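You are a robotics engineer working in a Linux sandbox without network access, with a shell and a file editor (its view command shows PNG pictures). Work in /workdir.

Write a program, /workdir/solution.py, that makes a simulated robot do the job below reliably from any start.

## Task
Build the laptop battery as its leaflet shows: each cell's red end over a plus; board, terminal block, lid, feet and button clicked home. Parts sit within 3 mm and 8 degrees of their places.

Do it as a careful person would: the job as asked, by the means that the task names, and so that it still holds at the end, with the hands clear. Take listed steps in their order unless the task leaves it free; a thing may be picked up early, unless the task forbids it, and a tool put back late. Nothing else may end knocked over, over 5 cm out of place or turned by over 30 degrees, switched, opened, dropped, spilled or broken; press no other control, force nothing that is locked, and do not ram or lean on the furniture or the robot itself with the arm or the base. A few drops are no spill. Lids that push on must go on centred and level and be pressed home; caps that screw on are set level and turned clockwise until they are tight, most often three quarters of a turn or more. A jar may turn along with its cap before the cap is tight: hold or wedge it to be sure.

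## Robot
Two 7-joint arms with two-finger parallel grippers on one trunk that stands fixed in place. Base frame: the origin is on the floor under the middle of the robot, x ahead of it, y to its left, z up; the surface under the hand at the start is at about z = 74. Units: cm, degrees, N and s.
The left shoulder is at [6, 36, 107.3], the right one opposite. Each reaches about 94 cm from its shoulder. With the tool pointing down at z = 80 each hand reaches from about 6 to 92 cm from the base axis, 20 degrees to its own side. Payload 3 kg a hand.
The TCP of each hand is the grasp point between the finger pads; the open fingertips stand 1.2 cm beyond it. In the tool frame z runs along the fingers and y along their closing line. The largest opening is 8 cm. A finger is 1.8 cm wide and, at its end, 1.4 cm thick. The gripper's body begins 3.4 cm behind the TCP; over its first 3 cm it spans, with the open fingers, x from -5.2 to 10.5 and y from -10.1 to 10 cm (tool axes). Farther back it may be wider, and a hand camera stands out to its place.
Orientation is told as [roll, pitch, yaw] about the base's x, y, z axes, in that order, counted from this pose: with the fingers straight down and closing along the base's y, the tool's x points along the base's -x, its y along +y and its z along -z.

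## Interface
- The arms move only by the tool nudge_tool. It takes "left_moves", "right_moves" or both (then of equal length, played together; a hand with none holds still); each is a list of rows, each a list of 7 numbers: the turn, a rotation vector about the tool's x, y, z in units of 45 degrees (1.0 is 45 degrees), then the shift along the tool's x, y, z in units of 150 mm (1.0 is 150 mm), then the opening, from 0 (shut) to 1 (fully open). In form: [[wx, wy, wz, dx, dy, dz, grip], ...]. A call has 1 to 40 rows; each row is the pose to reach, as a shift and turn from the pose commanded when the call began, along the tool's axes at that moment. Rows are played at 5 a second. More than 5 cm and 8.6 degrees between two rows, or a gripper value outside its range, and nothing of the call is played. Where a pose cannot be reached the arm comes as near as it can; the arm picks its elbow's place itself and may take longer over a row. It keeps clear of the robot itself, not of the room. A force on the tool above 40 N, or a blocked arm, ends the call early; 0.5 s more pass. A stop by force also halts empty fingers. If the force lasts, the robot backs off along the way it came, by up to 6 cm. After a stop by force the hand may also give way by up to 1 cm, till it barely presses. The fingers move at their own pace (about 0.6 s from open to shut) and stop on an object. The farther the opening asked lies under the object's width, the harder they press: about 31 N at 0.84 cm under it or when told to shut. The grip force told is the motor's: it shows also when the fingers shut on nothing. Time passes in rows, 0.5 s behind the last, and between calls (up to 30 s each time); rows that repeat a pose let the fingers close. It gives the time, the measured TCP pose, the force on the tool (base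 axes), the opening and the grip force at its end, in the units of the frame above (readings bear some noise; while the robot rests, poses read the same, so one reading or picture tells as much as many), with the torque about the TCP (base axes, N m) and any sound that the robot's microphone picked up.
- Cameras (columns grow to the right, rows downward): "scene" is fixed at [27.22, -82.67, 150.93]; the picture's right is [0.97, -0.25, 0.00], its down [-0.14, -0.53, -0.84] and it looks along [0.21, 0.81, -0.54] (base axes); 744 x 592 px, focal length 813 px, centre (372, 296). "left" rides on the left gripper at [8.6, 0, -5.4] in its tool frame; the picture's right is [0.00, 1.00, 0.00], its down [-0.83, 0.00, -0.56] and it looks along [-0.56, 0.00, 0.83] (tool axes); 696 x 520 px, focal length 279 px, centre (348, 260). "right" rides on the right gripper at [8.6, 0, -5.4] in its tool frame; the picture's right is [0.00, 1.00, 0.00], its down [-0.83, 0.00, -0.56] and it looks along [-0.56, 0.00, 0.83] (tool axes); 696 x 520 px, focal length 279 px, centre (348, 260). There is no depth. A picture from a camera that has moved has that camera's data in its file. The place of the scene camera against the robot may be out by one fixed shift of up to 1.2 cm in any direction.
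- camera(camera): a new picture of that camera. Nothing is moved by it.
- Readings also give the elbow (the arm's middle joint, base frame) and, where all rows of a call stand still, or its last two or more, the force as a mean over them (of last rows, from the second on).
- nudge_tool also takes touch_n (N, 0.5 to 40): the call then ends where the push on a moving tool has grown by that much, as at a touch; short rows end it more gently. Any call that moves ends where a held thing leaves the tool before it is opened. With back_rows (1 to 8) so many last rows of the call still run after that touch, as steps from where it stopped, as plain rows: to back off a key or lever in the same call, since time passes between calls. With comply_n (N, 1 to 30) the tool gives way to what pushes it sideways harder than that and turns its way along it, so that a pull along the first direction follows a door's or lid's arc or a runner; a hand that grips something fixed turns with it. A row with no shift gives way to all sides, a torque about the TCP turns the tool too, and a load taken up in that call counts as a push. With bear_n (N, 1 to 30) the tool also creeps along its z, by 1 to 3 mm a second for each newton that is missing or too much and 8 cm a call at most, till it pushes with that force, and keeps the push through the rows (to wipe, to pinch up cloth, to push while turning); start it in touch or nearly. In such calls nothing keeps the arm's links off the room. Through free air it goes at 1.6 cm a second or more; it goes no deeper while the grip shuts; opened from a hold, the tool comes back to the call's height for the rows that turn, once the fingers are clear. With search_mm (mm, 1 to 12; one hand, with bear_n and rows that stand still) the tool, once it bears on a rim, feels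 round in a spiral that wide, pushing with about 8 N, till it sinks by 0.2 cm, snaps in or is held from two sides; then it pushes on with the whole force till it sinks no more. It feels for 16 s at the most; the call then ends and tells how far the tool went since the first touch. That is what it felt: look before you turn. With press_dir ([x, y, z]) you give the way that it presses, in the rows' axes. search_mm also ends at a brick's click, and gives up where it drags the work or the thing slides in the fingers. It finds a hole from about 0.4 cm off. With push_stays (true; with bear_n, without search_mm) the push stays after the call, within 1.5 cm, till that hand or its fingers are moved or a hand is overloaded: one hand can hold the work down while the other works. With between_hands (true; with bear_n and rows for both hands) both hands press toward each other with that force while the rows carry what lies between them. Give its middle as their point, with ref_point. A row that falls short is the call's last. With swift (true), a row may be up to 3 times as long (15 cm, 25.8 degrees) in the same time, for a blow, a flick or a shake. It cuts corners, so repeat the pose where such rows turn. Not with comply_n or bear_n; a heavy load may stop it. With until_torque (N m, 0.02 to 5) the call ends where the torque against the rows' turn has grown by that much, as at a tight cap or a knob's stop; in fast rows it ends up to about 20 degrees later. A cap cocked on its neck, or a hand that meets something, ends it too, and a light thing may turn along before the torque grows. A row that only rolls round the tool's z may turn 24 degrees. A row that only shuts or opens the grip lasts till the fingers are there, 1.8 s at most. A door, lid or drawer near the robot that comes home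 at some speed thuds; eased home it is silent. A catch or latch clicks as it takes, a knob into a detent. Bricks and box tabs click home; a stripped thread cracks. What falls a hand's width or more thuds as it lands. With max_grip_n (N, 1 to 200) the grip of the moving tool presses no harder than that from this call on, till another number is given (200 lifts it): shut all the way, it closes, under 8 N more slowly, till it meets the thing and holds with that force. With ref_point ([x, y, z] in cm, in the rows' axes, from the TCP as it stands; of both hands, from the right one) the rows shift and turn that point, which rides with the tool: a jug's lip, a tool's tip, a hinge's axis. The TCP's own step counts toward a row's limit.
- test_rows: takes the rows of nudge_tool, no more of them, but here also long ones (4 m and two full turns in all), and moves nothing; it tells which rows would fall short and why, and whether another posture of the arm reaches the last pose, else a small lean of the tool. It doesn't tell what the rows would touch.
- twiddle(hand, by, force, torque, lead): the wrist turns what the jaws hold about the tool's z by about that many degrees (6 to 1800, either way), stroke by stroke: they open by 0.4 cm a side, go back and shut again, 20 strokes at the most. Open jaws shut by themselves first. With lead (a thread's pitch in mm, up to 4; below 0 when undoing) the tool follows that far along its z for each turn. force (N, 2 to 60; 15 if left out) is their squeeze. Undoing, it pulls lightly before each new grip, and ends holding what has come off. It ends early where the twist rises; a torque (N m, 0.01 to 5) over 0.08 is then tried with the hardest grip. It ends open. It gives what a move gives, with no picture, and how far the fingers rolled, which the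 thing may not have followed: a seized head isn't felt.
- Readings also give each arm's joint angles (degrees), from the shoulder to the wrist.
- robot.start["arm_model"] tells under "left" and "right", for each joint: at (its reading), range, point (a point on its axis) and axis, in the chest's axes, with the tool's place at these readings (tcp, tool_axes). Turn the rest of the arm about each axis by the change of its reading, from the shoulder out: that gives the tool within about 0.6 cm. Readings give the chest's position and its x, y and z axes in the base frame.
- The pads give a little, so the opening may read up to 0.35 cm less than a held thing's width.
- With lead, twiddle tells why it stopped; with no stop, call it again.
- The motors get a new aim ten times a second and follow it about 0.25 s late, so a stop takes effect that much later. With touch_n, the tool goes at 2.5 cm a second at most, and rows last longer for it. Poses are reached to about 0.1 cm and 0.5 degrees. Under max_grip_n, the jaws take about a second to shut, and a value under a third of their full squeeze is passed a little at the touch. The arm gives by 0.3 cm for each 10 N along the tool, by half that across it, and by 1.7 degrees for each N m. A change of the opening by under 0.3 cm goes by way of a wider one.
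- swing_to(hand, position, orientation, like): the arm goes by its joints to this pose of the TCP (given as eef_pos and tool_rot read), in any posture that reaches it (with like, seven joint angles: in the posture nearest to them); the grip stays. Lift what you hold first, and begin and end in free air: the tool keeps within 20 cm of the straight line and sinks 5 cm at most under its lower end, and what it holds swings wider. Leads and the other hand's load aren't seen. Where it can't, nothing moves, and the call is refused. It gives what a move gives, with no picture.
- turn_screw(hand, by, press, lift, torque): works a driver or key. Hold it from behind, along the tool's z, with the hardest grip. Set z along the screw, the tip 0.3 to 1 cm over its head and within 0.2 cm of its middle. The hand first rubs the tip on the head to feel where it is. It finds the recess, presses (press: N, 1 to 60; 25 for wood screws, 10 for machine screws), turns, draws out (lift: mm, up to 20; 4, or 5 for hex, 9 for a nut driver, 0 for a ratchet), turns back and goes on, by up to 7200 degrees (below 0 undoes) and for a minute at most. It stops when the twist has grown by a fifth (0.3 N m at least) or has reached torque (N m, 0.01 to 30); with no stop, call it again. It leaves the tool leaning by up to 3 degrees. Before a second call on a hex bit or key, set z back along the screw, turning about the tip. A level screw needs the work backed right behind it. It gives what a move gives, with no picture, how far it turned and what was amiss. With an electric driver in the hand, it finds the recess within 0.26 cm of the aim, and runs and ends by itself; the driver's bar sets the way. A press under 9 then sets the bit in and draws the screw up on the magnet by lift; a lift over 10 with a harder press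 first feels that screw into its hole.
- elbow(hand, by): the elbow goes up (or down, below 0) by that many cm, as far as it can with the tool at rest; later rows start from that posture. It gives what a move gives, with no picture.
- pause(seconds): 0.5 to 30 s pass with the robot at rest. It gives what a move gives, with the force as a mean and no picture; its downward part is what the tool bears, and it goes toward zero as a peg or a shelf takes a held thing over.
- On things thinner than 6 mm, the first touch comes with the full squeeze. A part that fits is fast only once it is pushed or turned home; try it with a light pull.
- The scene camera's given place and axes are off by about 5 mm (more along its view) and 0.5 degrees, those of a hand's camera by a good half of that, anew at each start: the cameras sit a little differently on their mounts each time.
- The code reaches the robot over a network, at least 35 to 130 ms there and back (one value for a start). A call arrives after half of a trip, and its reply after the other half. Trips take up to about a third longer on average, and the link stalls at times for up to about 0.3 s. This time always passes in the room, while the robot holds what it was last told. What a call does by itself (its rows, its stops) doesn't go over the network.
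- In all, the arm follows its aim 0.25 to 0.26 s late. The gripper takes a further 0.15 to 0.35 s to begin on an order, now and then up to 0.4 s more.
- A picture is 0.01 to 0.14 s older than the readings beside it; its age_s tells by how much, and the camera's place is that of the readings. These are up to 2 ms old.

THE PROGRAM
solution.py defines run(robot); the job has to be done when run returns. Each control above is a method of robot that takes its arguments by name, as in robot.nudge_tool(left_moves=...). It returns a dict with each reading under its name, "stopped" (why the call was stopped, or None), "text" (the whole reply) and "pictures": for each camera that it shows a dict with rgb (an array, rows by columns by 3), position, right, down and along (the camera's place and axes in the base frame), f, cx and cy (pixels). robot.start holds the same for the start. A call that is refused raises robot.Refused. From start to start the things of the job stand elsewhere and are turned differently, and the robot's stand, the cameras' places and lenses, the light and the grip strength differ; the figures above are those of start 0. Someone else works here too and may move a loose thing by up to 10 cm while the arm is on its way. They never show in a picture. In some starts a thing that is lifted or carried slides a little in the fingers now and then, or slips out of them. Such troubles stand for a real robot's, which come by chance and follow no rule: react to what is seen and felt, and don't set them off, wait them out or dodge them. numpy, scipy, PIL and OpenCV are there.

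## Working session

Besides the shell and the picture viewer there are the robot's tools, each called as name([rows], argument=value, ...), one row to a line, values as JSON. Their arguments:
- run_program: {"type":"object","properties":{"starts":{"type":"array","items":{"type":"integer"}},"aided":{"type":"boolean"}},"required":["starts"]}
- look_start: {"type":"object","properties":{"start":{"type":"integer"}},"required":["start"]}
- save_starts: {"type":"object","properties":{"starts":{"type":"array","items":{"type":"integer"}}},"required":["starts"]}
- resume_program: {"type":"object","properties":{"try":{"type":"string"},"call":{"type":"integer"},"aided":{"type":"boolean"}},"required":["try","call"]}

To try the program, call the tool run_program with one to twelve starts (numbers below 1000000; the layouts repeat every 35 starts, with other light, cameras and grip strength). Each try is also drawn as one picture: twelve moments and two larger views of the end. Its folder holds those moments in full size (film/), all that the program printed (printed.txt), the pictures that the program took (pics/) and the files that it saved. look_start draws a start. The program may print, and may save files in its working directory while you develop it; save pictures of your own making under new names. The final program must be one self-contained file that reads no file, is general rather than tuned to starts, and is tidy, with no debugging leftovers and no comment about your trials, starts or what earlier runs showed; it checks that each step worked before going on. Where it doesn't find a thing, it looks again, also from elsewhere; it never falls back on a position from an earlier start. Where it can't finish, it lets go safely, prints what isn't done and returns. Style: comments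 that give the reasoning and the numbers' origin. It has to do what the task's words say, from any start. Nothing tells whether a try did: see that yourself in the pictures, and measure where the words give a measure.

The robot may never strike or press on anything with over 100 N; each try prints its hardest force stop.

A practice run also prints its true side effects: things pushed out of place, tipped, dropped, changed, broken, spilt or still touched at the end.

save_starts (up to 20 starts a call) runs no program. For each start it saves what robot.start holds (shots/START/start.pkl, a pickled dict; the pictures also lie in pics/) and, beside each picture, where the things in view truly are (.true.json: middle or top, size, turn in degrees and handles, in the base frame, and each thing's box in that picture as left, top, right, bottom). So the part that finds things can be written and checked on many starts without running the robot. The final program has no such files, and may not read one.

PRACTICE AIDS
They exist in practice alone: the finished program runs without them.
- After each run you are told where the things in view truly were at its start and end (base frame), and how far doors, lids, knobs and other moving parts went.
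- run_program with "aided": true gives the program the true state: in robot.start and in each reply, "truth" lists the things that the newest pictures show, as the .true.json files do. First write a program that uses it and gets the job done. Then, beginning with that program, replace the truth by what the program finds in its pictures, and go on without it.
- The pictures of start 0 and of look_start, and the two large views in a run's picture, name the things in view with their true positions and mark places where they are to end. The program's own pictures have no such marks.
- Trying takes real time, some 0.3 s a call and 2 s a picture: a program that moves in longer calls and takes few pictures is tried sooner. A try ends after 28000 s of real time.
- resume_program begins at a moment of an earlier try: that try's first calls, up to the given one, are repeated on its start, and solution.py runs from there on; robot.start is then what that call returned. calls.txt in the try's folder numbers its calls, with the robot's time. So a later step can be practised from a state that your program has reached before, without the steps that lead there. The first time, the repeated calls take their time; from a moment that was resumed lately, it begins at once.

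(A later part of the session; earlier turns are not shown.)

run_program(starts=[8,21,5], aided=true)

```text
start 8: the program ran to its end; ended at 1128 s after 812 calls; force stops 1, the hardest at 40 N; side effects: none; picture: runs/016_start8/film.png
truly, at the start (base frame, cm): battery cell middle [68.5, 44.4, 74.9], turned 32.0 degrees; battery cell middle [34.0, 39.6, 75.1], turned 33.0 degrees; battery cell middle [57.9, 31.0, 74.9], turned -25.0 degrees; battery cell middle [65.6, 22.5, 74.9], turned -106.0 degrees; battery cell middle [52.2, 50.2, 74.9], turned 110.0 degrees; battery cell middle [35.5, 48.3, 74.9], turned 138.0 degrees; contact plate middle [35.0, 6.1, 74.2], turned -123.0 degrees; contact plate middle [29.9, 23.6, 74.9], turned 31.0 degrees; contact plate middle [38.6, 33.2, 74.9], turned -95.0 degrees; contact plate middle [29.0, 15.1, 74.9], turned -175.0 degrees; protection board middle [36.2, 10.5, 75.4], turned -90.0 degrees; terminal block middle [28.4, 31.1, 75.2], turned -159.0 degrees; battery lid middle [61.9, 3.5, 74.9], turned 99.0 degrees; battery foot middle [42.8, 5.3, 74.5], turned 90.0 degrees; battery foot middle [42.7, 18.3, 74.5], turned -35.0 degrees; release button middle [38.4, 1.7, 74.6], turned 15.0 degrees
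truly, at the end (base frame, cm): battery cell middle [47.0, 24.8, 76.0], turned -90.0 degrees; battery cell middle [50.4, 17.8, 76.0], turned -90.0 degrees; battery cell middle [50.3, 24.9, 76.0], turned -90.0 degrees; battery cell middle [50.4, 10.6, 76.0], turned -90.0 degrees; battery cell middle [47.0, 17.6, 76.0], turned -90.0 degrees; battery cell middle [47.0, 10.4, 76.0], turned -90.0 degrees; contact plate middle [48.7, 6.9, 76.0], turned -90.0 degrees; contact plate middle [48.7, 14.1, 76.0], turned 92.0 degrees; contact plate middle [48.7, 28.5, 76.0], turned -90.0 degrees; contact plate middle [48.6, 21.3, 76.0], turned -88.0 degrees; protection board middle [48.7, 3.5, 75.8], turned 90.0 degrees; terminal block middle [28.4, 31.1, 75.2], turned -159.0 degrees; battery lid middle [61.9, 3.5, 74.9], turned 99.0 degrees; battery foot middle [42.8, 5.3, 74.5], turned 90.0 degrees; battery foot middle [42.7, 18.3, 74.5], turned -35.0 degrees; release button middle [38.4, 1.7, 74.6], turned 15.0 degrees
Looking again, as the board is not home.
Looking again, as the hand did not arrive (stopped in row 8 (left hand): the arm was blocked; the commanded pose is now the measured one).
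Looking again, as the hand did not arrive (stopped in row 9 (left hand): the arm was blocked; the commanded pose is now the measured one).
Looking again, as the board is no longer where it was.
Looking again, as the hand did not arrive (stopped in row 8 (left hand): the arm was blocked; the commanded pose is now the measured one).
Looking again, as the board is no longer where it was.
Looking again, as the board is no longer where it was.
Not built in: board, terminal block, lid, foot, foot, button.

start 21: the program ran to its end; ended at 828 s after 534 calls; force stops 0; side effects: none; picture: runs/016_start21/film.png
truly, at the start (base frame, cm): battery cell middle [68.2, 33.0, 74.9], turned -15.0 degrees; battery cell middle [54.1, 18.9, 74.9], turned -105.0 degrees; battery cell middle [71.2, 40.0, 75.3], turned -90.0 degrees; battery cell middle [79.0, 36.5, 75.3], turned -95.0 degrees; battery cell middle [57.4, 46.9, 74.9], turned 41.0 degrees; battery cell middle [88.9, 42.0, 74.9], turned -92.0 degrees; contact plate middle [66.4, 24.9, 74.5], turned 155.0 degrees; contact plate middle [67.8, -3.7, 74.9], turned -31.0 degrees; contact plate middle [62.9, 4.9, 74.9], turned -74.0 degrees; contact plate middle [53.9, 36.3, 74.9], turned 25.0 degrees; protection board middle [61.2, 10.5, 75.4], turned -90.0 degrees; terminal block middle [58.6, -5.7, 75.2], turned 48.0 degrees; battery lid middle [87.4, 12.9, 74.9], turned 93.0 degrees; battery foot middle [60.7, -0.2, 74.5], turned 36.0 degrees; battery foot middle [56.7, 4.7, 74.5], turned 74.0 degrees; release button middle [72.7, -8.7, 74.6], turned 70.0 degrees
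truly, at the end (base frame, cm): terminal block middle [73.7, 3.1, 76.3], turned 90.0 degrees; battery lid middle [73.8, 15.5, 76.9], turned -90.0 degrees; battery foot middle [73.7, 26.3, 77.8], turned 36.0 degrees; battery foot middle [73.8, 7.1, 77.8], turned 89.0 degrees; release button middle [73.7, 21.7, 77.9], turned 90.0 degrees; slotted stand middle [61.1, 18.5, 74.6], turned -90.0 degrees; battery shell middle [73.8, 15.5, 75.4], turned -90.0 degrees; cell rest middle [73.2, 40.0, 74.3], turned -90.0 degrees; battery leaflet middle [105.5, 10.7, 87.3], turned -88.0 degrees
The battery is built.

start 5: the program ran to its end; ended at 662 s after 413 calls; force stops 0; side effects: none; picture: runs/016_start5/film.png
truly, at the start (base frame, cm): battery cell middle [38.6, 35.8, 74.9], turned 171.0 degrees; battery cell middle [58.4, 46.1, 75.2], turned 102.0 degrees; battery cell middle [74.5, 44.9, 74.9], turned 111.0 degrees; battery cell middle [49.8, 50.0, 74.9], turned -34.0 degrees; battery cell middle [64.6, 50.0, 74.9], turned 86.0 degrees; battery cell middle [40.8, 45.4, 74.9], turned -170.0 degrees; contact plate middle [60.5, 38.7, 75.3], turned 155.0 degrees; contact plate middle [44.8, 29.7, 75.4], turned -105.0 degrees; contact plate middle [72.6, -10.7, 74.9], turned 49.0 degrees; contact plate middle [64.3, 34.0, 74.9], turned 97.0 degrees; protection board middle [43.5, 12.4, 75.4], turned -90.0 degrees; terminal block middle [45.5, -4.8, 75.2], turned -92.0 degrees; battery lid middle [73.5, 16.8, 74.9], turned -90.0 degrees; battery foot middle [55.2, -3.8, 74.5], turned 40.0 degrees; battery foot middle [72.5, -0.1, 74.5], turned 90.0 degrees; release button middle [51.5, 0.2, 74.6], turned 131.0 degrees
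truly, at the end (base frame, cm): terminal block middle [58.7, 3.1, 76.3], turned -90.0 degrees; battery lid middle [58.7, 15.5, 76.9], turned -90.0 degrees; battery foot middle [58.7, 7.1, 77.8], turned 25.0 degrees; battery foot middle [58.8, 26.3, 77.8], turned 105.0 degrees; battery shell middle [58.7, 15.5, 75.4], turned -90.0 degrees; slotted stand middle [43.5, 20.3, 74.6], turned -90.0 degrees; cell rest middle [58.2, 40.0, 74.3], turned -90.0 degrees; battery leaflet middle [90.2, 20.2, 87.3], turned -86.0 degrees
Looking again, as the cell is not in the fingers.
The battery is built.
```

```bash
cd /workdir && grep -v '^  \. \|^     truth' runs/016_start8/log.txt | cut -c1-190 | tail -70; grep -n "PLAN board" runs/016_start8/log.txt
```

```text
THERE cell True 1 0.3 [ 0.07 -0.08  0.02  0.   -0.07 -0.12] 0.74 0.8 True
THERE cell True 2 0.3 [-0.18 -0.01  0.06  0.    0.2   0.37] 0.75 0.8 True
THERE cell True 3 0.3 [ 0.09 -0.11  0.04  0.   -0.02  0.18] 0.73 0.82 True
EXAMINED board [46.85 16.45 77.12] 0.42
THERE lid False 2 0.3 [-0.02  0.    0.02 -0.14 -0.04  0.01] 0.85 0.91 True
THERE terminal block False 2 0.3 [ 0.01 -0.    0.03  0.08 -0.2  -0.03] 0.57 0.46 True
THERE button False 3 0.3 [ 0.01 -0.   -0.   -0.    0.04 -0.21] 0.67 0.83 True
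THERE foot False 3 0.3 [-0.01 -0.    0.   -0.03  0.09  0.  ] 0.66 0.95 True
THERE foot False 3 0.3 [-0.01  0.03 -0.01  0.05 -0.04 -0.  ] 0.61 0.97 True
THERE contact plate True 2 0.3 [-0.02  0.04 -0.01 -0.1  -0.09  0.63] 0.55 0.9 True
THERE contact plate True 2 0.3 [-0.1   0.13  0.02 -0.09  0.13  2.24] 0.51 0.68 True
THERE contact plate True 2 0.3 [-0.07  0.13  0.03 -0.15 -0.02  2.32] 0.47 0.73 True
THERE contact plate True 1 0.3 [-0.12 -0.02 -0.    0.    0.01 -0.36] 0.73 0.95 True
THERE cell True 1 0.3 [-0.07  0.    0.01  0.    0.01 -0.66] 0.58 0.9 True
THERE cell True 1 0.3 [ 0.15 -0.06  0.01  0.    0.01 -0.2 ] 0.79 0.87 True
THERE cell True 2 0.3 [-0.12  0.05  0.03  0.   -0.2   0.29] 0.72 0.83 True
THERE cell True 2 0.3 [ 0.06 -0.09  0.03  0.   -0.11 -0.24] 0.72 0.82 True
THERE cell True 1 0.3 [-0.19  0.04  0.    0.    0.   -0.13] 0.7 0.84 True
THERE cell True 2 0.3 [ 0.1  -0.1   0.03 -0.   -0.08  0.32] 0.75 0.82 True
EXAMINED board [48.74  3.41 75.87] 0.72 [48.69  3.44 75.87] [-0.    1.   -0.09] 0.59
PLAN board False 6 [48.69  3.44 77.3   0.   -0.    0.   -0.  ] 0.0
THERE board False 1 0.3 [ 0.01  0.14 -0.01  0.52 -0.05  0.03] 0.82 0.46 False
PRINT Looking again, as the board is no longer where it was.
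THERE lid False 1 0.3 [ 0.01 -0.02 -0.01 -0.41 -0.07  0.03] 0.87 0.94 True
THERE button False 1 0.3 [ 0.01  0.03 -0.   -0.09  0.08  0.12] 0.65 0.68 True
THERE foot False 3 0.3 [-0.03 -0.   -0.06  0.05  0.22  0.  ] 0.57 0.99 True
THERE foot False 1 0.3 [-0.03  0.02 -0.01  0.05 -0.05 -0.  ] 0.67 0.99 True
THERE contact plate True 2 0.3 [-0.09  0.12 -0.05 -0.05 -0.12  2.27] 0.39 0.71 True
THERE contact plate True 3 0.3 [-0.13  0.01  0.07 -0.04  0.23  0.11] 0.53 0.95 True
THERE cell True 1 0.3 [-0.13  0.05  0.   -0.   -0.01  0.22] 0.8 0.8 True
THERE cell True 1 0.3 [ 0.05 -0.09  0.02 -0.    0.01 -0.42] 0.67 0.81 True
THERE cell True 2 0.3 [-0.19 -0.01  0.05  0.    0.23  0.3 ] 0.74 0.79 True
THERE cell True 3 0.3 [ 0.09 -0.1   0.03 -0.    0.04  0.07] 0.71 0.8 True
EXAMINED board [50.07 16.55 77.24] 0.48
THERE lid False 2 0.3 [-0.02  0.01  0.01  0.07 -0.06 -0.01] 0.87 0.91 True
THERE terminal block False 2 0.3 [ 0.   -0.01  0.04  0.07 -0.23  0.04] 0.59 0.46 True
THERE button False 3 0.3 [-0.01 -0.01  0.03  0.01  0.04  0.27] 0.66 0.81 True
THERE foot False 3 0.3 [-0.04 -0.02  0.01 -0.04  0.08  0.  ] 0.62 0.94 True
THERE foot False 3 0.3 [-0.03  0.03 -0.03  0.09  0.03 -0.  ] 0.57 0.97 True
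THERE contact plate True 2 0.3 [-0.    0.03 -0.01 -0.21 -0.07  0.9 ] 0.56 0.91 True
THERE contact plate True 2 0.3 [-0.1   0.11 -0.04 -0.11  0.13  2.33] 0.55 0.71 True
THERE contact plate True 2 0.3 [-0.08  0.13 -0.04 -0.11 -0.08  2.11] 0.45 0.75 True
THERE contact plate True 1 0.3 [-0.15 -0.02 -0.   -0.02 -0.   -0.47] 0.77 0.95 True
THERE cell True 1 0.3 [-0.12 -0.04  0.02  0.    0.01 -0.05] 0.6 0.9 True
THERE cell True 1 0.3 [ 0.13 -0.08  0.    0.    0.02 -0.28] 0.75 0.87 True
THERE cell True 2 0.3 [-0.13  0.05 -0.01 -0.   -0.03  0.34] 0.68 0.84 True
THERE cell True 2 0.3 [ 0.06 -0.09 -0.02  0.   -0.1  -0.03] 0.7 0.82 True
THERE cell True 1 0.3 [-0.18  0.01  0.01  0.    0.03  0.55] 0.69 0.87 True
THERE cell True 2 0.3 [ 0.09 -0.1  -0.03  0.    0.07  0.33] 0.78 0.84 True
EXAMINED board [48.69  3.47 75.85] 0.61
THERE lid False 2 0.3 [-0.02  0.01 -0.   -0.25 -0.04 -0.08] 0.81 0.92 True
THERE terminal block False 2 0.3 [-0.01 -0.03  0.03  0.05 -0.52  0.16] 0.64 0.54 True
THERE button False 3 0.3 [ 0.02  0.    0.01 -0.04  0.13 -0.03] 0.62 0.86 True
THERE foot False 1 0.3 [-0.04  0.01 -0.01 -0.02  0.07  0.  ] 0.6 0.99 True
THERE foot False 2 0.3 [-0.01  0.03 -0.03  0.04  0.01 -0.  ] 0.56 0.98 True
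THERE contact plate True 1 0.3 [-0.02  0.02  0.01 -0.05 -0.21  0.97] 0.55 0.9 True
THERE contact plate True 1 0.3 [-0.08  0.12  0.    0.    0.18  2.29] 0.53 0.89 True
THERE contact plate True 1 0.3 [-0.09  0.15  0.01 -0.08 -0.1   2.43] 0.38 0.83 True
THERE contact plate True 1 0.3 [-0.12 -0.01 -0.01 -0.05 -0.07 -0.46] 0.71 0.97 True
THERE cell True 1 0.3 [-0.05  0.01 -0.01  0.    0.01 -0.09] 0.76 0.89 True
THERE cell True 1 0.3 [ 0.13 -0.07  0.03  0.    0.02 -0.25] 0.77 0.84 True
THERE cell True 2 0.3 [-0.11  0.05  0.03  0.   -0.03  0.23] 0.8 0.87 True
THERE cell True 2 0.3 [ 0.05 -0.07  0.03  0.   -0.06 -0.14] 0.79 0.85 True
THERE cell True 1 0.3 [-0.19  0.01  0.01 -0.   -0.    0.54] 0.73 0.9 True
THERE cell True 1 0.3 [ 0.09 -0.08  0.02 -0.    0.07 -0.5 ] 0.75 0.89 True
EXAMINED board [45.88 24.96 77.54] 0.46
EXAMINED board [49.9  10.74 77.44] 0.38
EXAMINED board [45.94 10.45 77.38] 0.32 [45.93 10.52 77.22] [-0.05 -0.01  1.  ] 0.32
PRINT Not built in: board, terminal block, lid, foot, foot, button.
REAL 1571 cpu 78
448:PLAN board True 0.0 [ 36.2   10.5   76.74  -0.86   0.24   0.   -90.08] 4.4
516:PLAN board False 6 [48.88  4.25 77.41 -0.    0.    0.   -0.  ] 0.0
688:PLAN board False 6 [50.24 26.05 78.56  0.   -0.    0.   -0.  ] 0.0
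795:PLAN board False 6 [50.39 11.72 78.52 -0.   -0.    0.    0.  ] 0.0
1013:PLAN board False 6 [48.69  3.44 77.3   0.   -0.    0.   -0.  ] 0.0
```

View /workdir/runs/016_start5/film.png

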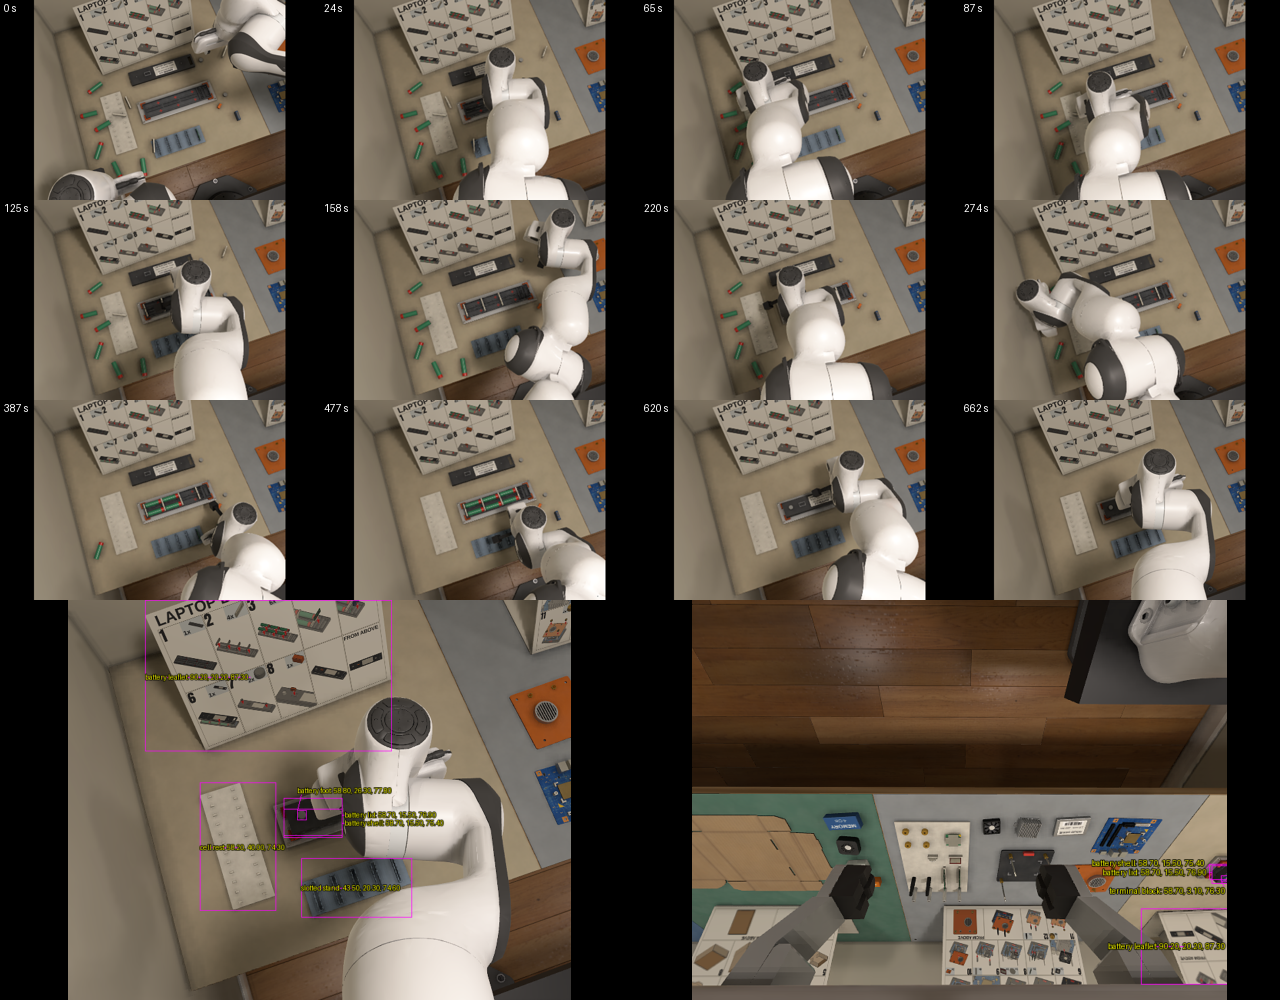

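```bash
cd /workdir && sed -n 448,482p runs/016_start8/log.txt | sed -E 's/ q \[[^]]*\] e -?[0-9]+//; s/in row [0-9]+ \(left hand\): //; s/the force on the tool changed by as much as was asked/TOUCH/; s/; the com[a-z ]*//' | cut -c1-210; grep -h "FINGERTIP\|LOWERED\|SEARCHED\|PRESSED" runs/016_start*/log.txt | cut -c1-80 | tr '\n' ';'
```

```text
PLAN board True 0.0 [ 36.2   10.5   76.74  -0.86   0.24   0.   -90.08] 4.4
  . 338 t557  [36.47, 10.76, 79.27] [-0.1, -0.7, -90.1] F [-0.1, 0.3, 0.1] w 5.82   
  . 339 pic 65
     truth protection board [36.2 10.6 75.4] uvz [  4.94 -12.51   1.4 ] yaw -90.0 tilt 0 tool [-0.11 -0.26  3.87] held 
THERE board False 1 0.3 [ 0.05 -0.01  0.   -0.01 -0.03 -0.39] 0.56 0.58 True
  . 340 t558 {'touch_n': 8.0} [35.94, 10.36, 78.18] [-0.4, -1.1, -90.5] F [-0.1, -0.8, -0.2] w 5.82   
  . 341 t559  [36.14, 10.57, 78.06] [-0.1, -0.8, -90.5] F [-0.4, 0.7, 0.0] w 5.82   
  . 342 t562 {'touch_n': 4.0} [36.22, 10.45, 76.76] [-0.1, -0.7, -90.6] F [-0.5, 0.4, 0.2] w 5.82   | board [ 0.2 -0.   1.4] tilt 0
  . 343 t564  [36.22, 10.44, 76.77] [-0.1, -0.8, -90.6] F [0.3, -0.6, 0.7] w 4.3   | board [ 0.2 -0.   1.4] tilt 0
  . 344 t565  [36.27, 10.56, 80.54] [-0.1, -0.8, -90.6] F [0.3, 0.5, -0.2] w 4.3   | board [0.2 0.  1.3] tilt 0
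  . 345 t568  [48.84, 5.01, 80.44] [-0.1, -0.1, -90.1] F [-0.2, 0.9, 0.1] w 4.3   | board [ 0.1 -0.   1.3] tilt 1
  . 346 pic 66
     truth contact plate [48.8  6.9 76. ] uvz [8.64 0.08 2.  ] yaw -90.0 tilt 0 tool [ 1.9  -0.04  4.44] held [0.11 0.   1.41]
     truth protection board [48.8  5.1 79.1] uvz [10.44  0.08  5.1 ] yaw -90.0 tilt 1 tool [ 0.09 -0.04  1.34] held [0.11 0.   1.41]
HELD board [ 0.07 -0.    1.37] [ 0.07  0.    0.05  0.03 -1.08 -0.03] 0.45 wide [ 0.03 -0.    0.05 -0.13  0.07  0.07] 0.5
  . 347 t570 {'touch_n': 8.0} [48.73, 5.06, 78.35] [0.0, -0.8, -90.0] F [0.1, 0.2, -0.1] w 4.3   | board [ 0.2 -0.   1.3] tilt 0
  . 348 t570  [48.73, 5.06, 78.46] [0.0, -0.8, -90.0] F [-0.5, 0.3, 0.8] w 4.3   | board [ 0.2 -0.   1.4] tilt 0
  . 349 t572  [48.72, 5.06, 78.45] [0.0, -1.5, -90.0] F [0.4, 1.2, 0.3] w 4.3   | board [ 0.2 -0.   1.3] tilt 1
  . 350 t573  [48.7, 5.07, 78.3] [0.0, -1.0, -89.7] F [-0.3, -0.6, -0.4] w 4.3   | board [0.2 0.  1.3] tilt 0
  . 351 t574  [48.8, 5.02, 78.4] [-0.1, -1.0, -89.7] F [-0.2, 0.2, -0.2] w 4.3   | board [0.1 0.  1.3] tilt 0
  . 352 t575  [48.77, 5.0, 78.28] [-0.1, -1.0, -90.2] F [-0.1, 0.0, -0.2] w 4.3   | board [0.1 0.  1.3] tilt 0
  . 353 t576 {'touch_n': 4.0} [48.74, 4.89, 78.02] [-0.1, -1.0, -90.2] F [0.0, 0.7, 0.7] w 4.3 TOUCH| board [ 0.1 -0.   1.3] tilt 0
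LOWERED board 0.64 []
  . 354 t580 {'bear_n': 8, 'search_mm': 3} [48.65, 4.67, 77.32] [-0.1, -1.0, -90.2] F [0.2, -1.0, 1.8] w 4.3 it sank and bears again, or is held from two sides{'the left tool went since the first touch': [-0.07
SEARCHED -0.06 []
  . 355 t583 {'touch_n': 26.0} [48.79, 4.68, 77.23] [0.0, -1.1, -90.2] F [0.1, 0.0, 4.9] w 4.3 TOUCH| board [0.1 0.  1.2] tilt 0
PRESSED -0.15 []
  . 356 t585  [48.78, 4.68, 77.24] [0.0, -1.0, -90.2] F [0.4, -0.6, 0.3] w 4.7   | board [0.1 0.  1.2] tilt 0
  . 357 t586  [48.78, 4.76, 79.36] [-0.1, -1.0, -90.2] F [-1.0, -0.4, -0.6] w 4.7   
  . 358 pic 67
     truth contact plate [48.7  7.  76. ] uvz [ 8.54 -0.02  2.  ] yaw -90.0 tilt 0 tool [ 2.3  -0.08  3.32] held 
     truth protection board [48.8  4.8 76. ] uvz [10.74  0.08  2.  ] yaw -90.0 tilt 0 tool [0.1  0.03 3.36] held 
THERE board False 1 1.0 [-0.22 -0.03  0.08 -0.09  0.52  0.03] 0.7 0.62 True
  . 359 t588  [48.64, 5.1, 79.33] [0.0, -0.2, -90.2] F [-0.4, 0.6, -0.1] w 0.0   
  . 360 t592 {'touch_n': 26.0} [48.72, 4.98, 77.92] [0.3, -0.7, -90.2] F [-0.3, 0.2, -0.2] w 0.0 TOUCH| board [-0.8  0.2  2.2] tilt 51
LOWERED contact plate 0.02 [];FINGERTIP contact plate 0.05 [];LOWERED contact plate -0.08 [];FINGERTIP contact plate 0.07 [];LOWERED contact plate 0.04 [];FINGERTIP contact plate 0.05 [];LOWERED contact plate 0.25 [];SEARCHED 0.21 [];FINGERTIP contact plate 0.05 [];LOWERED cell -0.02 [];FINGERTIP cell -0.01 [];LOWERED cell -0.01 [];FINGERTIP cell -0.02 [];LOWERED cell -0.02 [];FINGERTIP cell -0.02 [];LOWERED cell 0.49 [];SEARCHED 0.02 [];FINGERTIP cell -0.03 [];LOWERED cell 0.01 [];FINGERTIP cell -0.02 [];LOWERED cell 0.01 [];FINGERTIP cell -0.02 [];LOWERED board 0.47 [];SEARCHED 0.02 ['snap'];FINGERTIP board -0.01 ['snap'];LOWERED terminal block 0.03 ['snap'];FINGERTIP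 terminal block 0.02 ['snap'];LOWERED lid 0.12 [];PRESSED -0.0 ['snap'];FINGERTIP lid -0.01 ['snap'];LOWERED foot -0.04 ['snap'];FINGERTIP foot 0.05 ['snap'];LOWERED foot -0.06 ['snap'];FINGERTIP foot 0.04 ['snap'];LOWERED button 0.01 ['snap'];FINGERTIP button 0.03 ['snap', 'pop', 'snap'];LOWERED contact plate 0.1 [];FINGERTIP contact plate 0.07 [];LOWERED contact plate 0.02 [];FINGERTIP contact plate 0.08 [];LOWERED contact plate 0.09 [];FINGERTIP contact plate 0.06 [];LOWERED contact plate -0.02 [];FINGERTIP contact plate 0.05 [];LOWERED cell 0.03 [];FINGERTIP cell 0.02 [];LOWERED cell 0.03 [];FINGERTIP cell 0.02 [];LOWERED cell 0.02 [];FINGERTIP cell 0.02 [];LOWERED cell -0.01 [];FINGERTIP cell 0.02 [];LOWERED cell -0.01 [];FINGERTIP cell 0.03 [];LOWERED cell -0.0 [];FINGERTIP cell 0.01 [];LOWERED board -0.01 ['snap'];FINGERTIP board 0.02 ['snap'];LOWERED terminal block 0.44 [];SEARCHED 0.04 ['snap'];FINGERTIP terminal block 0.09 ['snap'];LOWERED lid 0.2 [];PRESSED 0.07 ['snap'];FINGERTIP lid 0.05 ['snap'];LOWERED foot -0.02 ['snap'];FINGERTIP foot 0.07 ['snap'];LOWERED foot -0.02 ['snap'];FINGERTIP foot 0.09 ['snap'];LOWERED button 0.0 ['snap'];FINGERTIP button 0.06 ['snap'];LOWERED contact plate -0.02 [];FINGERTIP contact plate 0.01 [];LOWERED contact plate -0.02 [];FINGERTIP contact plate 0.02 [];LOWERED contact plate 0.76 [];SEARCHED 0.04 [];FINGERTIP contact plate 0.01 [];LOWERED contact plate -0.01 [];FINGERTIP contact plate 0.0 [];LOWERED cell -0.0 [];FINGERTIP cell -0.02 [];LOWERED cell -0.03 [];FINGERTIP cell -0.03 [];LOWERED cell 1.24 [];SEARCHED 0.17 [];FINGERTIP cell -0.03 [];LOWERED cell -0.01 [];FINGERTIP cell -0.03 [];LOWERED cell 0.27 [];SEARCHED -0.06 [];FINGERTIP cell -0.02 [];LOWERED cell -0.03 [];FINGERTIP cell -0.03 [];LOWERED board 0.64 [];SEARCHED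 -0.06 [];PRESSED -0.15 [];FINGERTIP board -0.23 [];FINGERTIP board -1.02 [];
```

```bash
cd /workdir && grep -n "blocked\|like\|40 N\|force on the tool went\|above" runs/016_start*/log.txt | cut -c1-330 | head -20
```

```text
runs/016_start5/log.txt:102:  . 81 t125 {'hand': 'left', 'like': [44.0, 9.0, -20.0, 135.0, 5.0, 37.0, -70.0]} [52.62, 15.46, 90.95] [-0.2, -0.2, -89.9] F [0.1, 0.4, 0.4] w 1.91 q [41, 8, -17, 135, 4, 37, -69] e 30   
runs/016_start8/log.txt:141:  . 110 t171 {'hand': 'left', 'like': [94.0, 2.0, -65.0, 145.0, 3.0, 34.0, -63.0]} [46.02, 13.75, 90.95] [0.0, 0.2, -89.8] F [0.0, -0.5, 0.2] w 5.61 q [60, 1, -31, 145, 0, 34, -61] e 32   
runs/016_start8/log.txt:149:  . 116 t183 {'touch_n': 4.0} [34.4, 5.63, 75.52] [-0.1, -30.2, 46.6] F [-0.1, 0.4, 0.0] w 5.61 q [118, 45, -50, 145, 20, 20, 99] e 10 in row 10 (left hand): the force on the tool passed its limit at 40 N (the readings are from  | plate [ 0.  -0.1  1.5] tilt 90
runs/016_start8/log.txt:581:  . 429 t678 {'hand': 'left', 'like': [49.0, 1.0, -20.0, 145.0, 1.0, 34.0, 29.0]} [45.98, 13.67, 91.22] [-0.1, 0.1, -0.3] F [0.2, 0.0, 0.6] w 8.0 q [63, 0, -34, 145, 1, 35, 28] e 32   
runs/016_start8/log.txt:594:  . 441 t693 {'hand': 'left', 'like': [29.0, 1.0, 0.0, 145.0, -0.0, 34.0, 29.0]} [46.13, 13.71, 91.22] [0.1, -0.1, 0.3] F [0.0, -0.6, 0.2] w 8.0 q [61, 0, -32, 145, 0, 35, 29] e 32   
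runs/016_start8/log.txt:595:  . 442 t695  [38.79, 34.65, 90.91] [0.1, 9.2, -0.3] F [0.7, -0.6, -0.3] w 8.0 q [41, -21, -43, 162, -20, 46, 17] e 44 in row 8 (left hand): the arm was blocked; the commanded pose is now the measured one {'the left forearm leant on something, up to 21 N': ''} 
runs/016_start8/log.txt:596:PRINT Looking again, as the hand did not arrive (stopped in row 8 (left hand): the arm was blocked; the commanded pose is now the measured one).
runs/016_start8/log.txt:650:  . 486 t740 {'hand': 'left', 'like': [49.0, 1.0, -20.0, 145.0, 1.0, 34.0, 29.0]} [46.13, 13.67, 91.09] [0.2, -0.1, 0.1] F [0.1, -0.1, -0.3] w 8.0 q [62, 1, -32, 145, 0, 34, 29] e 31   
runs/016_start8/log.txt:663:  . 498 t754 {'hand': 'left', 'like': [29.0, 1.0, 0.0, 145.0, -0.0, 34.0, 29.0]} [46.25, 13.79, 90.82] [0.1, 0.3, 0.3] F [0.5, -0.1, -0.4] w 8.0 q [58, 1, -29, 145, 1, 34, 28] e 31   
runs/016_start8/log.txt:664:  . 499 t757  [37.93, 37.46, 90.68] [0.0, 10.5, 0.0] F [-0.1, -0.7, -1.0] w 8.0 q [36, -21, -42, 162, -20, 47, 13] e 44 in row 9 (left hand): the arm was blocked; the commanded pose is now the measured one {'the left forearm leant on something, up to 14 N': ''} 
runs/016_start8/log.txt:665:PRINT Looking again, as the hand did not arrive (stopped in row 9 (left hand): the arm was blocked; the commanded pose is now the measured one).
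runs/016_start8/log.txt:766:  . 570 t834 {'hand': 'left', 'like': [29.0, 1.0, 0.0, 145.0, -0.0, 34.0, 29.0]} [46.2, 13.92, 91.2] [-0.1, 0.2, -0.2] F [0.8, 0.1, 0.0] w 8.0 q [60, 0, -31, 145, 1, 35, 28] e 32   
runs/016_start8/log.txt:767:  . 571 t836  [38.7, 35.81, 90.97] [-0.1, 9.6, -0.3] F [0.4, 0.5, 0.0] w 8.0 q [39, -21, -43, 161, -20, 46, 15] e 44 in row 8 (left hand): the arm was blocked; the commanded pose is now the measured one {'the left forearm leant on something, up to 27 N': ''} 
runs/016_start8/log.txt:768:PRINT Looking again, as the hand did not arrive (stopped in row 8 (left hand): the arm was blocked; the commanded pose is now the measured one).
runs/016_start8/log.txt:856:  . 626 t897 {'hand': 'left', 'like': [29.0, 1.0, 0.0, 145.0, -0.0, 34.0, 29.0]} [46.18, 13.11, 91.03] [0.0, -0.1, 0.1] F [0.6, 1.1, 0.8] w 7.96 q [36, 1, -6, 144, 0, 34, 30] e 32   
```

```bash
cd /workdir && sed -n 136,185p runs/016_start8/log.txt | grep -v '^     truth' | sed -E 's/in row [0-9]+ \(left hand\): //; s/the force on the tool changed by as much as was asked/TOUCH/; s/; the com[a-z ]*//' | cut -c1-230; sed -n '100,103p' runs/016_start5/log.txt | cut -c1-250; sed -n '580,581p;593,594p;855,856p' runs/016_start8/log.txt | cut -c1-250; grep -n "^116\b" runs/016_start8/calls.txt | cut -c1-300
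```

```text
  . 107 t166 {'touch_n': 4.0} [48.81, 14.21, 78.21] [-0.1, 0.1, -89.8] F [-0.7, 0.5, 0.2] w 0.0 q [12, 24, 12, 139, -16, 18, -51] e 30 TOUCH| plate [-0.  -0.2  2.2] tilt 0
FINGERTIP contact plate 0.01 []
  . 108 t166  [48.83, 14.14, 79.33] [-0.1, 0.1, -89.7] F [-0.9, 0.2, 0.1] w 0.0 q [11, 22, 14, 140, -15, 20, -52] e 30   
PLAN contact plate False 6.78 [ 34.43   5.49  75.55  22.84 -21.03   0.    47.42] 5.2
  . 109 t168  [46.01, 13.76, 91.0] [0.1, 0.1, -89.8] F [0.9, -0.1, 0.1] w 5.61 q [7, 1, 22, 145, -1, 34, -60] e 32   
  . 110 t171 {'hand': 'left', 'like': [94.0, 2.0, -65.0, 145.0, 3.0, 34.0, -63.0]} [46.02, 13.75, 90.95] [0.0, 0.2, -89.8] F [0.0, -0.5, 0.2] w 5.61 q [60, 1, -31, 145, 0, 34, -61] e 32   
  . 111 t176  [34.34, 5.41, 79.65] [-0.1, -31.1, 47.6] F [-0.1, 1.0, 0.3] w 5.61 q [116, 32, -54, 147, -8, 25, 119] e 14   
  . 112 pic 29
THERE contact plate False 1 0.3 [ 0.01  0.01  0.16  1.18  0.75 -0.07] 0.46 0.94 True
  . 113 t178 {'touch_n': 8.0} [34.61, 5.72, 77.03] [-0.1, -30.2, 46.0] F [-0.5, 0.1, 0.2] w 5.61 q [115, 39, -52, 147, 6, 20, 108] e 12   
  . 114 t180  [34.62, 5.71, 77.1] [-0.1, -30.2, 46.1] F [1.1, -0.4, 0.4] w 5.61 q [116, 40, -52, 147, 8, 20, 106] e 12   
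  . 115 t180  [34.55, 5.64, 77.02] [-0.1, -30.2, 46.6] F [0.1, 0.0, -1.1] w 5.61 q [117, 40, -52, 146, 11, 21, 105] e 11   
  . 116 t183 {'touch_n': 4.0} [34.4, 5.63, 75.52] [-0.1, -30.2, 46.6] F [-0.1, 0.4, 0.0] w 5.61 q [118, 45, -50, 145, 20, 20, 99] e 10 the force on the tool passed its limit at 40 N (the readings are from  | plate [ 0.  -0.1  1.5]
  . 117 t186  [34.4, 5.62, 75.54] [0.0, -30.2, 46.6] F [-0.7, -1.5, -0.7] w 5.05 q [118, 45, -50, 145, 20, 20, 99] e 10   | plate [-0.   0.   1.5] tilt 90
  . 118 t187  [34.31, 5.65, 79.64] [0.0, -30.2, 46.6] F [-0.1, -0.1, -1.4] w 5.05 q [126, 41, -60, 148, 17, 25, 99] e 12   | plate [-0.   0.   1.4] tilt 90
  . 119 t190  [36.87, 1.59, 83.29] [-0.1, 55.6, -12.8] F [-0.4, -0.7, -0.8] w 5.05 q [61, 41, -25, 104, 33, 96, 6] e 15   | plate [-0.1  0.   1.5] tilt 4
  . 120 t192  [32.88, -3.6, 80.14] [0.0, 55.4, -12.6] F [-0.8, 0.2, -0.3] w 5.05 q [65, 44, -22, 102, 38, 93, 10] e 13   | plate [-0.   0.   1.5] tilt 5
  . 121 t196 {'touch_n': 2.0} [32.89, -3.47, 77.48] [0.0, 55.4, -12.6] F [-0.2, -1.0, 0.3] w 5.05 q [64, 48, -21, 101, 39, 91, 9] e 12   | plate [-0.   0.   1.5] tilt 5
  . 122 t200 {'touch_n': 2.0} [32.81, -3.4, 75.91] [0.0, 55.4, -12.6] F [-0.5, 0.1, 0.4] w 5.05 q [63, 49, -20, 100, 39, 90, 8] e 11 TOUCH| plate [-0.   0.   1.5] tilt 5
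  . 123 t201  [32.81, -3.4, 75.91] [0.0, 55.4, -12.6] F [-0.3, 0.1, 0.4] w 5.87 q [63, 49, -20, 100, 39, 90, 8] e 11   | plate [-0.2  0.1  1.5] tilt 0
  . 124 t203  [32.81, -3.5, 79.81] [0.0, 55.4, -12.6] F [-0.7, -0.2, 0.5] w 5.87 q [64, 44, -21, 102, 37, 92, 10] e 13   
  . 125 t204  [32.78, -3.48, 81.78] [0.0, 55.4, -12.6] F [-0.6, -0.6, -0.3] w 5.87 q [64, 42, -21, 103, 37, 93, 11] e 13   
  . 126 t206  [44.87, -5.91, 83.62] [-0.2, 25.2, -12.5] F [-0.1, -0.7, 0.1] w 7.97 q [68, 38, -28, 102, 31, 70, 12] e 14   
  . 127 pic 30
  . 128 t208  [40.63, 3.08, 84.9] [0.0, 12.1, -12.8] F [0.2, -0.4, 0.7] w 7.97 q [79, 19, -36, 133, 25, 45, 11] e 21   
  . 129 pic 31
  . 130 t210  [30.53, -3.14, 85.31] [0.1, 12.0, -12.6] F [0.0, -0.2, 0.0] w 7.97 q [87, 14, -30, 138, 24, 41, 25] e 21   
  . 131 pic 32
  . 132 t211  [37.13, -12.53, 85.03] [0.1, 12.1, -12.6] F [0.7, 0.8, -0.4] w 7.97 q [82, 31, -28, 113, 29, 52, 24] e 14   
  . 133 pic 33
EXAMINED contact plate [31.59 -3.13 74.87] 0.0 [31.71 -3.13 74.89] [-0.  0. -1.] 0.51
PLAN contact plate True 0.46 [  31.71   -3.13   76.21    0.04    0.02   -0.   -102.06] 0.48
  . 134 t216  [31.97, -2.96, 79.46] [0.1, 0.1, -102.2] F [-0.2, 0.0, -0.2] w 1.94 q [75, 21, -16, 142, 17, 19, -58] e 18   
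  . 135 pic 34
THERE contact plate False 1 0.3 [-0.05  0.03 -0.02  0.08 -0.13  0.  ] 0.62 0.86 True
  . 136 t217 {'touch_n': 8.0} [31.68, -3.15, 77.61] [0.1, 0.1, -102.1] F [0.5, 0.5, 0.1] w 1.94 q [73, 24, -13, 141, 18, 16, -59] e 17   
  . 137 t218  [31.76, -3.21, 77.61] [0.1, 0.1, -102.1] F [-0.1, -0.5, 0.7] w 1.94 q [73, 24, -13, 141, 18, 16, -59] e 17   
  . 138 t219  [31.68, -3.13, 77.61] [-0.1, -0.3, -101.6] F [0.7, 0.7, 0.0] w 1.94 q [72, 24, -12, 141, 19, 16, -59] e 17   
  . 139 t222 {'touch_n': 4.0} [31.67, -3.15, 76.24] [0.1, 0.1, -102.1] F [0.5, -0.7, 0.0] w 1.94 q [72, 26, -12, 140, 20, 15, -60] e 17   | plate [0.1 0.  1.3] tilt 0
  . 140 t224  [31.67, -3.15, 76.25] [0.2, 0.1, -102.1] F [1.2, -0.5, 0.3] w 0.43 q [72, 26, -12, 140, 20, 15, -60] e 17   | plate [0.1 0.  1.3] tilt 2
  . 141 t225  [31.54, -3.04, 80.24] [0.1, 0.1, -102.1] F [-1.6, -0.4, 0.1] w 0.43 q [75, 19, -16, 143, 15, 19, -56] e 20   | plate [-0.   0.1  1.3] tilt 2
  . 142 t229  [48.76, 7.11, 80.36] [0.1, 0.1, -179.9] F [-0.3, -0.7, 0.4] w 0.43 q [39, 23, -4, 134, 4, 23, -149] e 24   | plate [0.  0.  1.3] tilt 1
  . 143 pic 35
HELD contact plate [-0.   -0.02  1.35] [ 0.04  0.02 -0.   -0.1   0.66  0.32] 0.4 wide [-0.44 -0.01  0.46  0.11 -5.98 -0.04] 0.52
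  . 144 t230 {'touch_n': 8.0} [48.69, 6.97, 78.54] [0.3, 1.1, -180.0] F [-0.1, 0.2, 0.6] w 0.43 q [39, 26, -4, 134, 4, 20, -148] e 23   | plate [-0.   0.1  1.3] tilt 2
  . 145 t232  [48.69, 6.96, 78.55] [0.3, 1.1, -180.0] F [0.3, -0.1, -0.2] w 0.43 q [39, 26, -4, 134, 4, 20, -148] e 23   | plate [-0.   0.1  1.4] tilt 2
PLAN contact plate True 0.25 [  60.5    38.67   76.59    0.82    0.61   -0.   -114.92] 0.48
  . 80 t123  [52.66, 15.51, 90.95] [0.0, 0.0, -89.9] F [-0.5, 0.7, 0.3] w 1.91 q [-4, 9, 28, 135, -7, 37, -61] e 33   
  . 81 t125 {'hand': 'left', 'like': [44.0, 9.0, -20.0, 135.0, 5.0, 37.0, -70.0]} [52.62, 15.46, 90.95] [-0.2, -0.2, -89.9] F [0.1, 0.4, 0.4] w 1.91 q [41, 8, -17, 135, 4, 37, -69] e 30   
  . 82 t128  [60.6, 38.65, 79.4] [-0.8, 0.7, -114.7] F [0.3, 0.4, -0.5] w 1.91 q [13, 29, -14, 126, 13, 26, -126] e 33   
  . 428 t677  [45.98, 13.68, 91.22] [-0.1, 0.2, -0.3] F [-0.4, -0.2, 0.2] w 8.0 q [63, 0, -34, 145, 1, 35, 28] e 32   
  . 429 t678 {'hand': 'left', 'like': [49.0, 1.0, -20.0, 145.0, 1.0, 34.0, 29.0]} [45.98, 13.67, 91.22] [-0.1, 0.1, -0.3] F [0.2, 0.0, 0.6] w 8.0 q [63, 0, -34, 145, 1, 35, 28] e 32   
  . 440 t691  [46.11, 13.66, 91.22] [0.3, -0.1, 0.4] F [-0.8, -0.1, -0.1] w 8.0 q [61, 1, -32, 145, 0, 35, 30] e 32   
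  . 441 t693 {'hand': 'left', 'like': [29.0, 1.0, 0.0, 145.0, -0.0, 34.0, 29.0]} [46.13, 13.71, 91.22] [0.1, -0.1, 0.3] F [0.0, -0.6, 0.2] w 8.0 q [61, 0, -32, 145, 0, 35, 29] e 32   
  . 625 t896  [46.22, 13.11, 91.03] [0.0, -0.1, 0.0] F [-0.5, 0.6, -0.6] w 7.96 q [60, 2, -31, 144, 1, 34, 29] e 31   
  . 626 t897 {'hand': 'left', 'like': [29.0, 1.0, 0.0, 145.0, -0.0, 34.0, 29.0]} [46.18, 13.11, 91.03] [0.0, -0.1, 0.1] F [0.6, 1.1, 0.8] w 7.96 q [36, 1, -6, 144, 0, 34, 30] e 32   
116:116 183.4 s nudge_tool
```

```bash
cd /workdir && cat dev/pics.py; cat dev/ed.py; grep -n "PLAN\|EXAMINED\|PRINT\|MARK" runs/016_start21/log.txt | cut -c1-170
```

```text
exec(open('dev/load.py').read())
ims=[]
for a in sys.argv[1:]:
    r,s,ks=a.split(':'); tray,V=load(f'runs/{r}_start{s}',[int(k) for k in ks.split(',')])
    ims+=[(255*(v.raw/255.)**0.75).astype(np.uint8) for v in V]
cv2.imwrite('out/a.png',montage(ims,2))
def sub(f,a,b):
    f='/workdir/dev/src/'+f if '/' not in f else f
    s=open(f).read(); assert s.count(a)==1,(f,a,s.count(a)); open(f,'w').write(s.replace(a,b))
def between(f,a,z,b):
    f='/workdir/dev/src/'+f if '/' not in f else f
    s=open(f).read(); assert s.count(a)==1,(f,a,s.count(a)); i=s.index(a); j=s.index(z,i) if z else len(s); open(f,'w').write(s[:i]+b+s[j:])
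45:PLAN contact plate True 0.09 [62.92  4.84 76.18 -0.03 -0.01  0.   16.01] 0.48
75:PLAN contact plate True 0.25 [ 53.93  36.26  76.17   0.01  -0.02   0.   -65.21] 0.48
102:PLAN contact plate True 0.31 [  67.75   -3.72   76.18   -0.05   -0.07    0.   -121.31] 0.48
133:PLAN contact plate False 4.39 [ 66.6   24.8   75.81   4.12   9.11  -0.   -24.3 ] 5.2
159:EXAMINED contact plate [56.4  34.23 74.26] 0.0 [56.38 34.2  74.23] [-0.41 -0.91 -0.  ] 0.58
160:PLAN contact plate False 5.28 [  56.73   34.97   75.56  -28.32   12.6     0.   -114.  ] 5.2
186:EXAMINED contact plate [56.32 34.23 74.85] 0.0 [56.42 34.16 74.88] [ 0.  0. -1.] 0.63
187:PLAN contact plate True 0.43 [  56.41   34.15   76.2     0.03   -0.04    0.   -113.89] 0.48
219:PLAN cell True 0.0 [ 71.19  40.    76.1    0.09  -0.     0.   -90.03] 1.8
251:PLAN cell True 0.03 [ 78.99  36.49  76.13   0.21  -0.02   0.   -95.3 ] 1.8
281:PLAN cell True 0.09 [  54.12   18.93   75.72   -0.01    0.      0.   -105.46] 1.8
311:PLAN cell True 2.23 [56.13 45.77 75.68  0.04 -0.04  0.   41.3 ] 1.8
345:PLAN cell True 2.42 [ 68.13  32.99  75.97   0.     0.    -0.   -14.99] 1.8
373:PLAN cell False 4.0 [ 88.66  42.06  75.82  -0.67 -14.99   0.   -92.51] 1.8
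397:EXAMINED cell [56.41 35.77 74.92] 0.0 [56.41 35.76 74.9 ] [-0.  0.  1.] 0.78
398:PLAN cell True 0.33 [56.41 35.76 75.74 -0.   -0.03  0.   -2.25] 1.8
427:PLAN board True 0.0 [ 61.2   10.5   76.77  -1.52   0.13   0.   -90.16] 4.4
462:PLAN terminal block True 0.23 [  58.64   -5.71   76.48    0.01    0.01   -0.   -132.16] 3.6
517:PLAN lid False 3 [  87.65   12.92   76.78    0.    -25.      0.   -180.  ] 0.0
536:EXAMINED lid [85.23 15.04 74.65] 0.0 [86.85 13.34 74.66] [-0.  0.  1.] 0.84
537:PLAN lid False 3 [  87.15   13.34   76.78    0.    -25.      0.   -180.  ] 0.0
557:EXAMINED lid [85.35 15.94 74.66] 0.0 [86.19 14.58 74.65] [-0.  0.  1.] 0.85
558:PLAN lid False 3 [  86.45   14.72   76.77   12.5   -21.65    0.   -150.  ] 0.0
577:EXAMINED lid [84.69 17.17 74.65] 0.0 [85.61 15.65 74.66] [-0. -0.  1.] 0.88
578:PLAN lid False 3 [  85.86   15.79   76.78   12.5   -21.65    0.   -150.  ] 0.0
598:EXAMINED lid [84.83 18.55 74.66] 0.0 [85.37 17.06 74.64] [-0. -0.  1.] 0.87
599:PLAN lid False 3 [  85.62   17.21   76.77   12.5   -21.65    0.   -150.  ] 0.0
617:EXAMINED lid [84.59 19.96 74.64] 0.0 [84.95 18.94 74.64] [-0. -0.  1.] 0.86
618:PLAN lid True 5.03 [ 84.64  25.88  75.64 -17.93  -0.88   0.    92.51] 5.8
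655:PLAN foot True 0.0 [ 60.66  -0.23  75.49  -0.    -0.01   0.   -90.02] 1.6
688:PLAN foot True 0.04 [ 56.65   4.72  75.47  -0.02   0.01   0.   -90.02] 1.6
725:PLAN button True 2.08 [ 72.64  -8.65  75.87  -3.49  -9.41   0.   -20.37] 2.0
771:PRINT The battery is built.
```

```bash
cd /workdir && sed -n 517,580p runs/016_start21/log.txt | grep -v '^     truth\| pic ' | sed -E 's/ q \[[^]]*\] e -?[0-9]+//; s/in row [0-9]+ \(left hand\): //; s/the force on the tool changed by as much as was asked/TOUCH/; s/; the com[a-z ]*//' | grep -B1 -A1 "bear_n" | cut -c1-260; grep -c MARK runs/016_start*/log.txt; grep -h "^THERE" runs/016_start*/log.txt | awk '{n=NF; k=$2; if($2=="contact"||$2=="terminal"){k=$3; b=$4} else b=$3; s=$(n-2); t=$(n-1); key=k" "b; c[key]++; if(!(key in m)||s<m[key])m[key]=s; if(!(key in mt)||t<mt[key])mt[key]=t; if($n=="False")f[key]++} END{for(k in c)print k,c[k],"minsup",m[k],"mintint",mt[k],"wrongway",f[k]+0}' | sort
```

```text
  . 372 t585 {'touch_n': 4.0} [87.71, 13.05, 76.75] [0.0, 25.1, -179.9] F [0.1, 0.1, -0.2] w 0.02 TOUCH| y lid [-1.1  0.1  1.5] tilt 0
  . 373 t586 {'bear_n': 4.0} [85.66, 14.99, 76.77] [0.1, 25.4, -179.8] F [1.4, -2.2, 4.4] w 0.02   
  . 374 t588  [85.54, 15.15, 81.79] [0.0, 25.1, -179.9] F [-1.0, 0.0, -0.4] w 0.02   
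--
  . 386 t604 {'touch_n': 4.0} [87.09, 13.34, 76.77] [0.0, 25.0, 179.6] F [0.5, 0.1, 0.7] w 0.0 TOUCH| y lid [-1.  -0.1  1.6] tilt 0
  . 387 t606 {'bear_n': 4.0} [85.55, 15.91, 76.77] [0.1, 25.2, 179.6] F [1.9, -2.7, 3.3] w 0.0   | y lid [-0.2  1.3  2. ] tilt 0
  . 388 t608  [85.63, 15.98, 81.82] [0.0, 25.0, 179.6] F [-0.6, 0.8, -0.6] w 0.0   
--
  . 400 t624 {'touch_n': 4.0} [86.41, 14.67, 76.78] [0.0, 25.0, -150.0] F [-1.2, 0.0, 0.8] w 0.01 TOUCH| y lid [-1.  -0.   1.6] tilt 0
  . 401 t626 {'bear_n': 4.0} [84.99, 17.19, 76.78] [0.2, 25.1, -149.9] F [1.1, -3.5, 5.5] w 0.01   
  . 402 t628  [84.9, 17.32, 81.78] [0.0, 25.0, -150.0] F [0.0, 0.6, 0.6] w 0.01   
runs/016_start21/log.txt:0
runs/016_start5/log.txt:0
runs/016_start8/log.txt:0
block False 10 minsup 0.57 mintint 0.46 wrongway 0
block True 2 minsup 0.7 mintint 0.52 wrongway 0
board False 11 minsup 0.26 mintint 0.43 wrongway 1
board True 2 minsup 0.74 mintint 0.64 wrongway 0
button False 15 minsup 0.55 mintint 0.44 wrongway 0
button True 2 minsup 0.82 mintint 0.99 wrongway 0
cell False 41 minsup 0.49 mintint 0.76 wrongway 0
cell True 76 minsup 0.55 mintint 0.77 wrongway 0
foot False 32 minsup 0.45 mintint 0.81 wrongway 0
foot True 4 minsup 0.82 mintint 0.96 wrongway 0
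lid False 19 minsup 0.81 mintint 0.86 wrongway 0
lid True 2 minsup 0.85 mintint 0.87 wrongway 0
plate False 27 minsup 0.43 mintint 0.72 wrongway 0
plate True 49 minsup 0.37 mintint 0.56 wrongway 0
```

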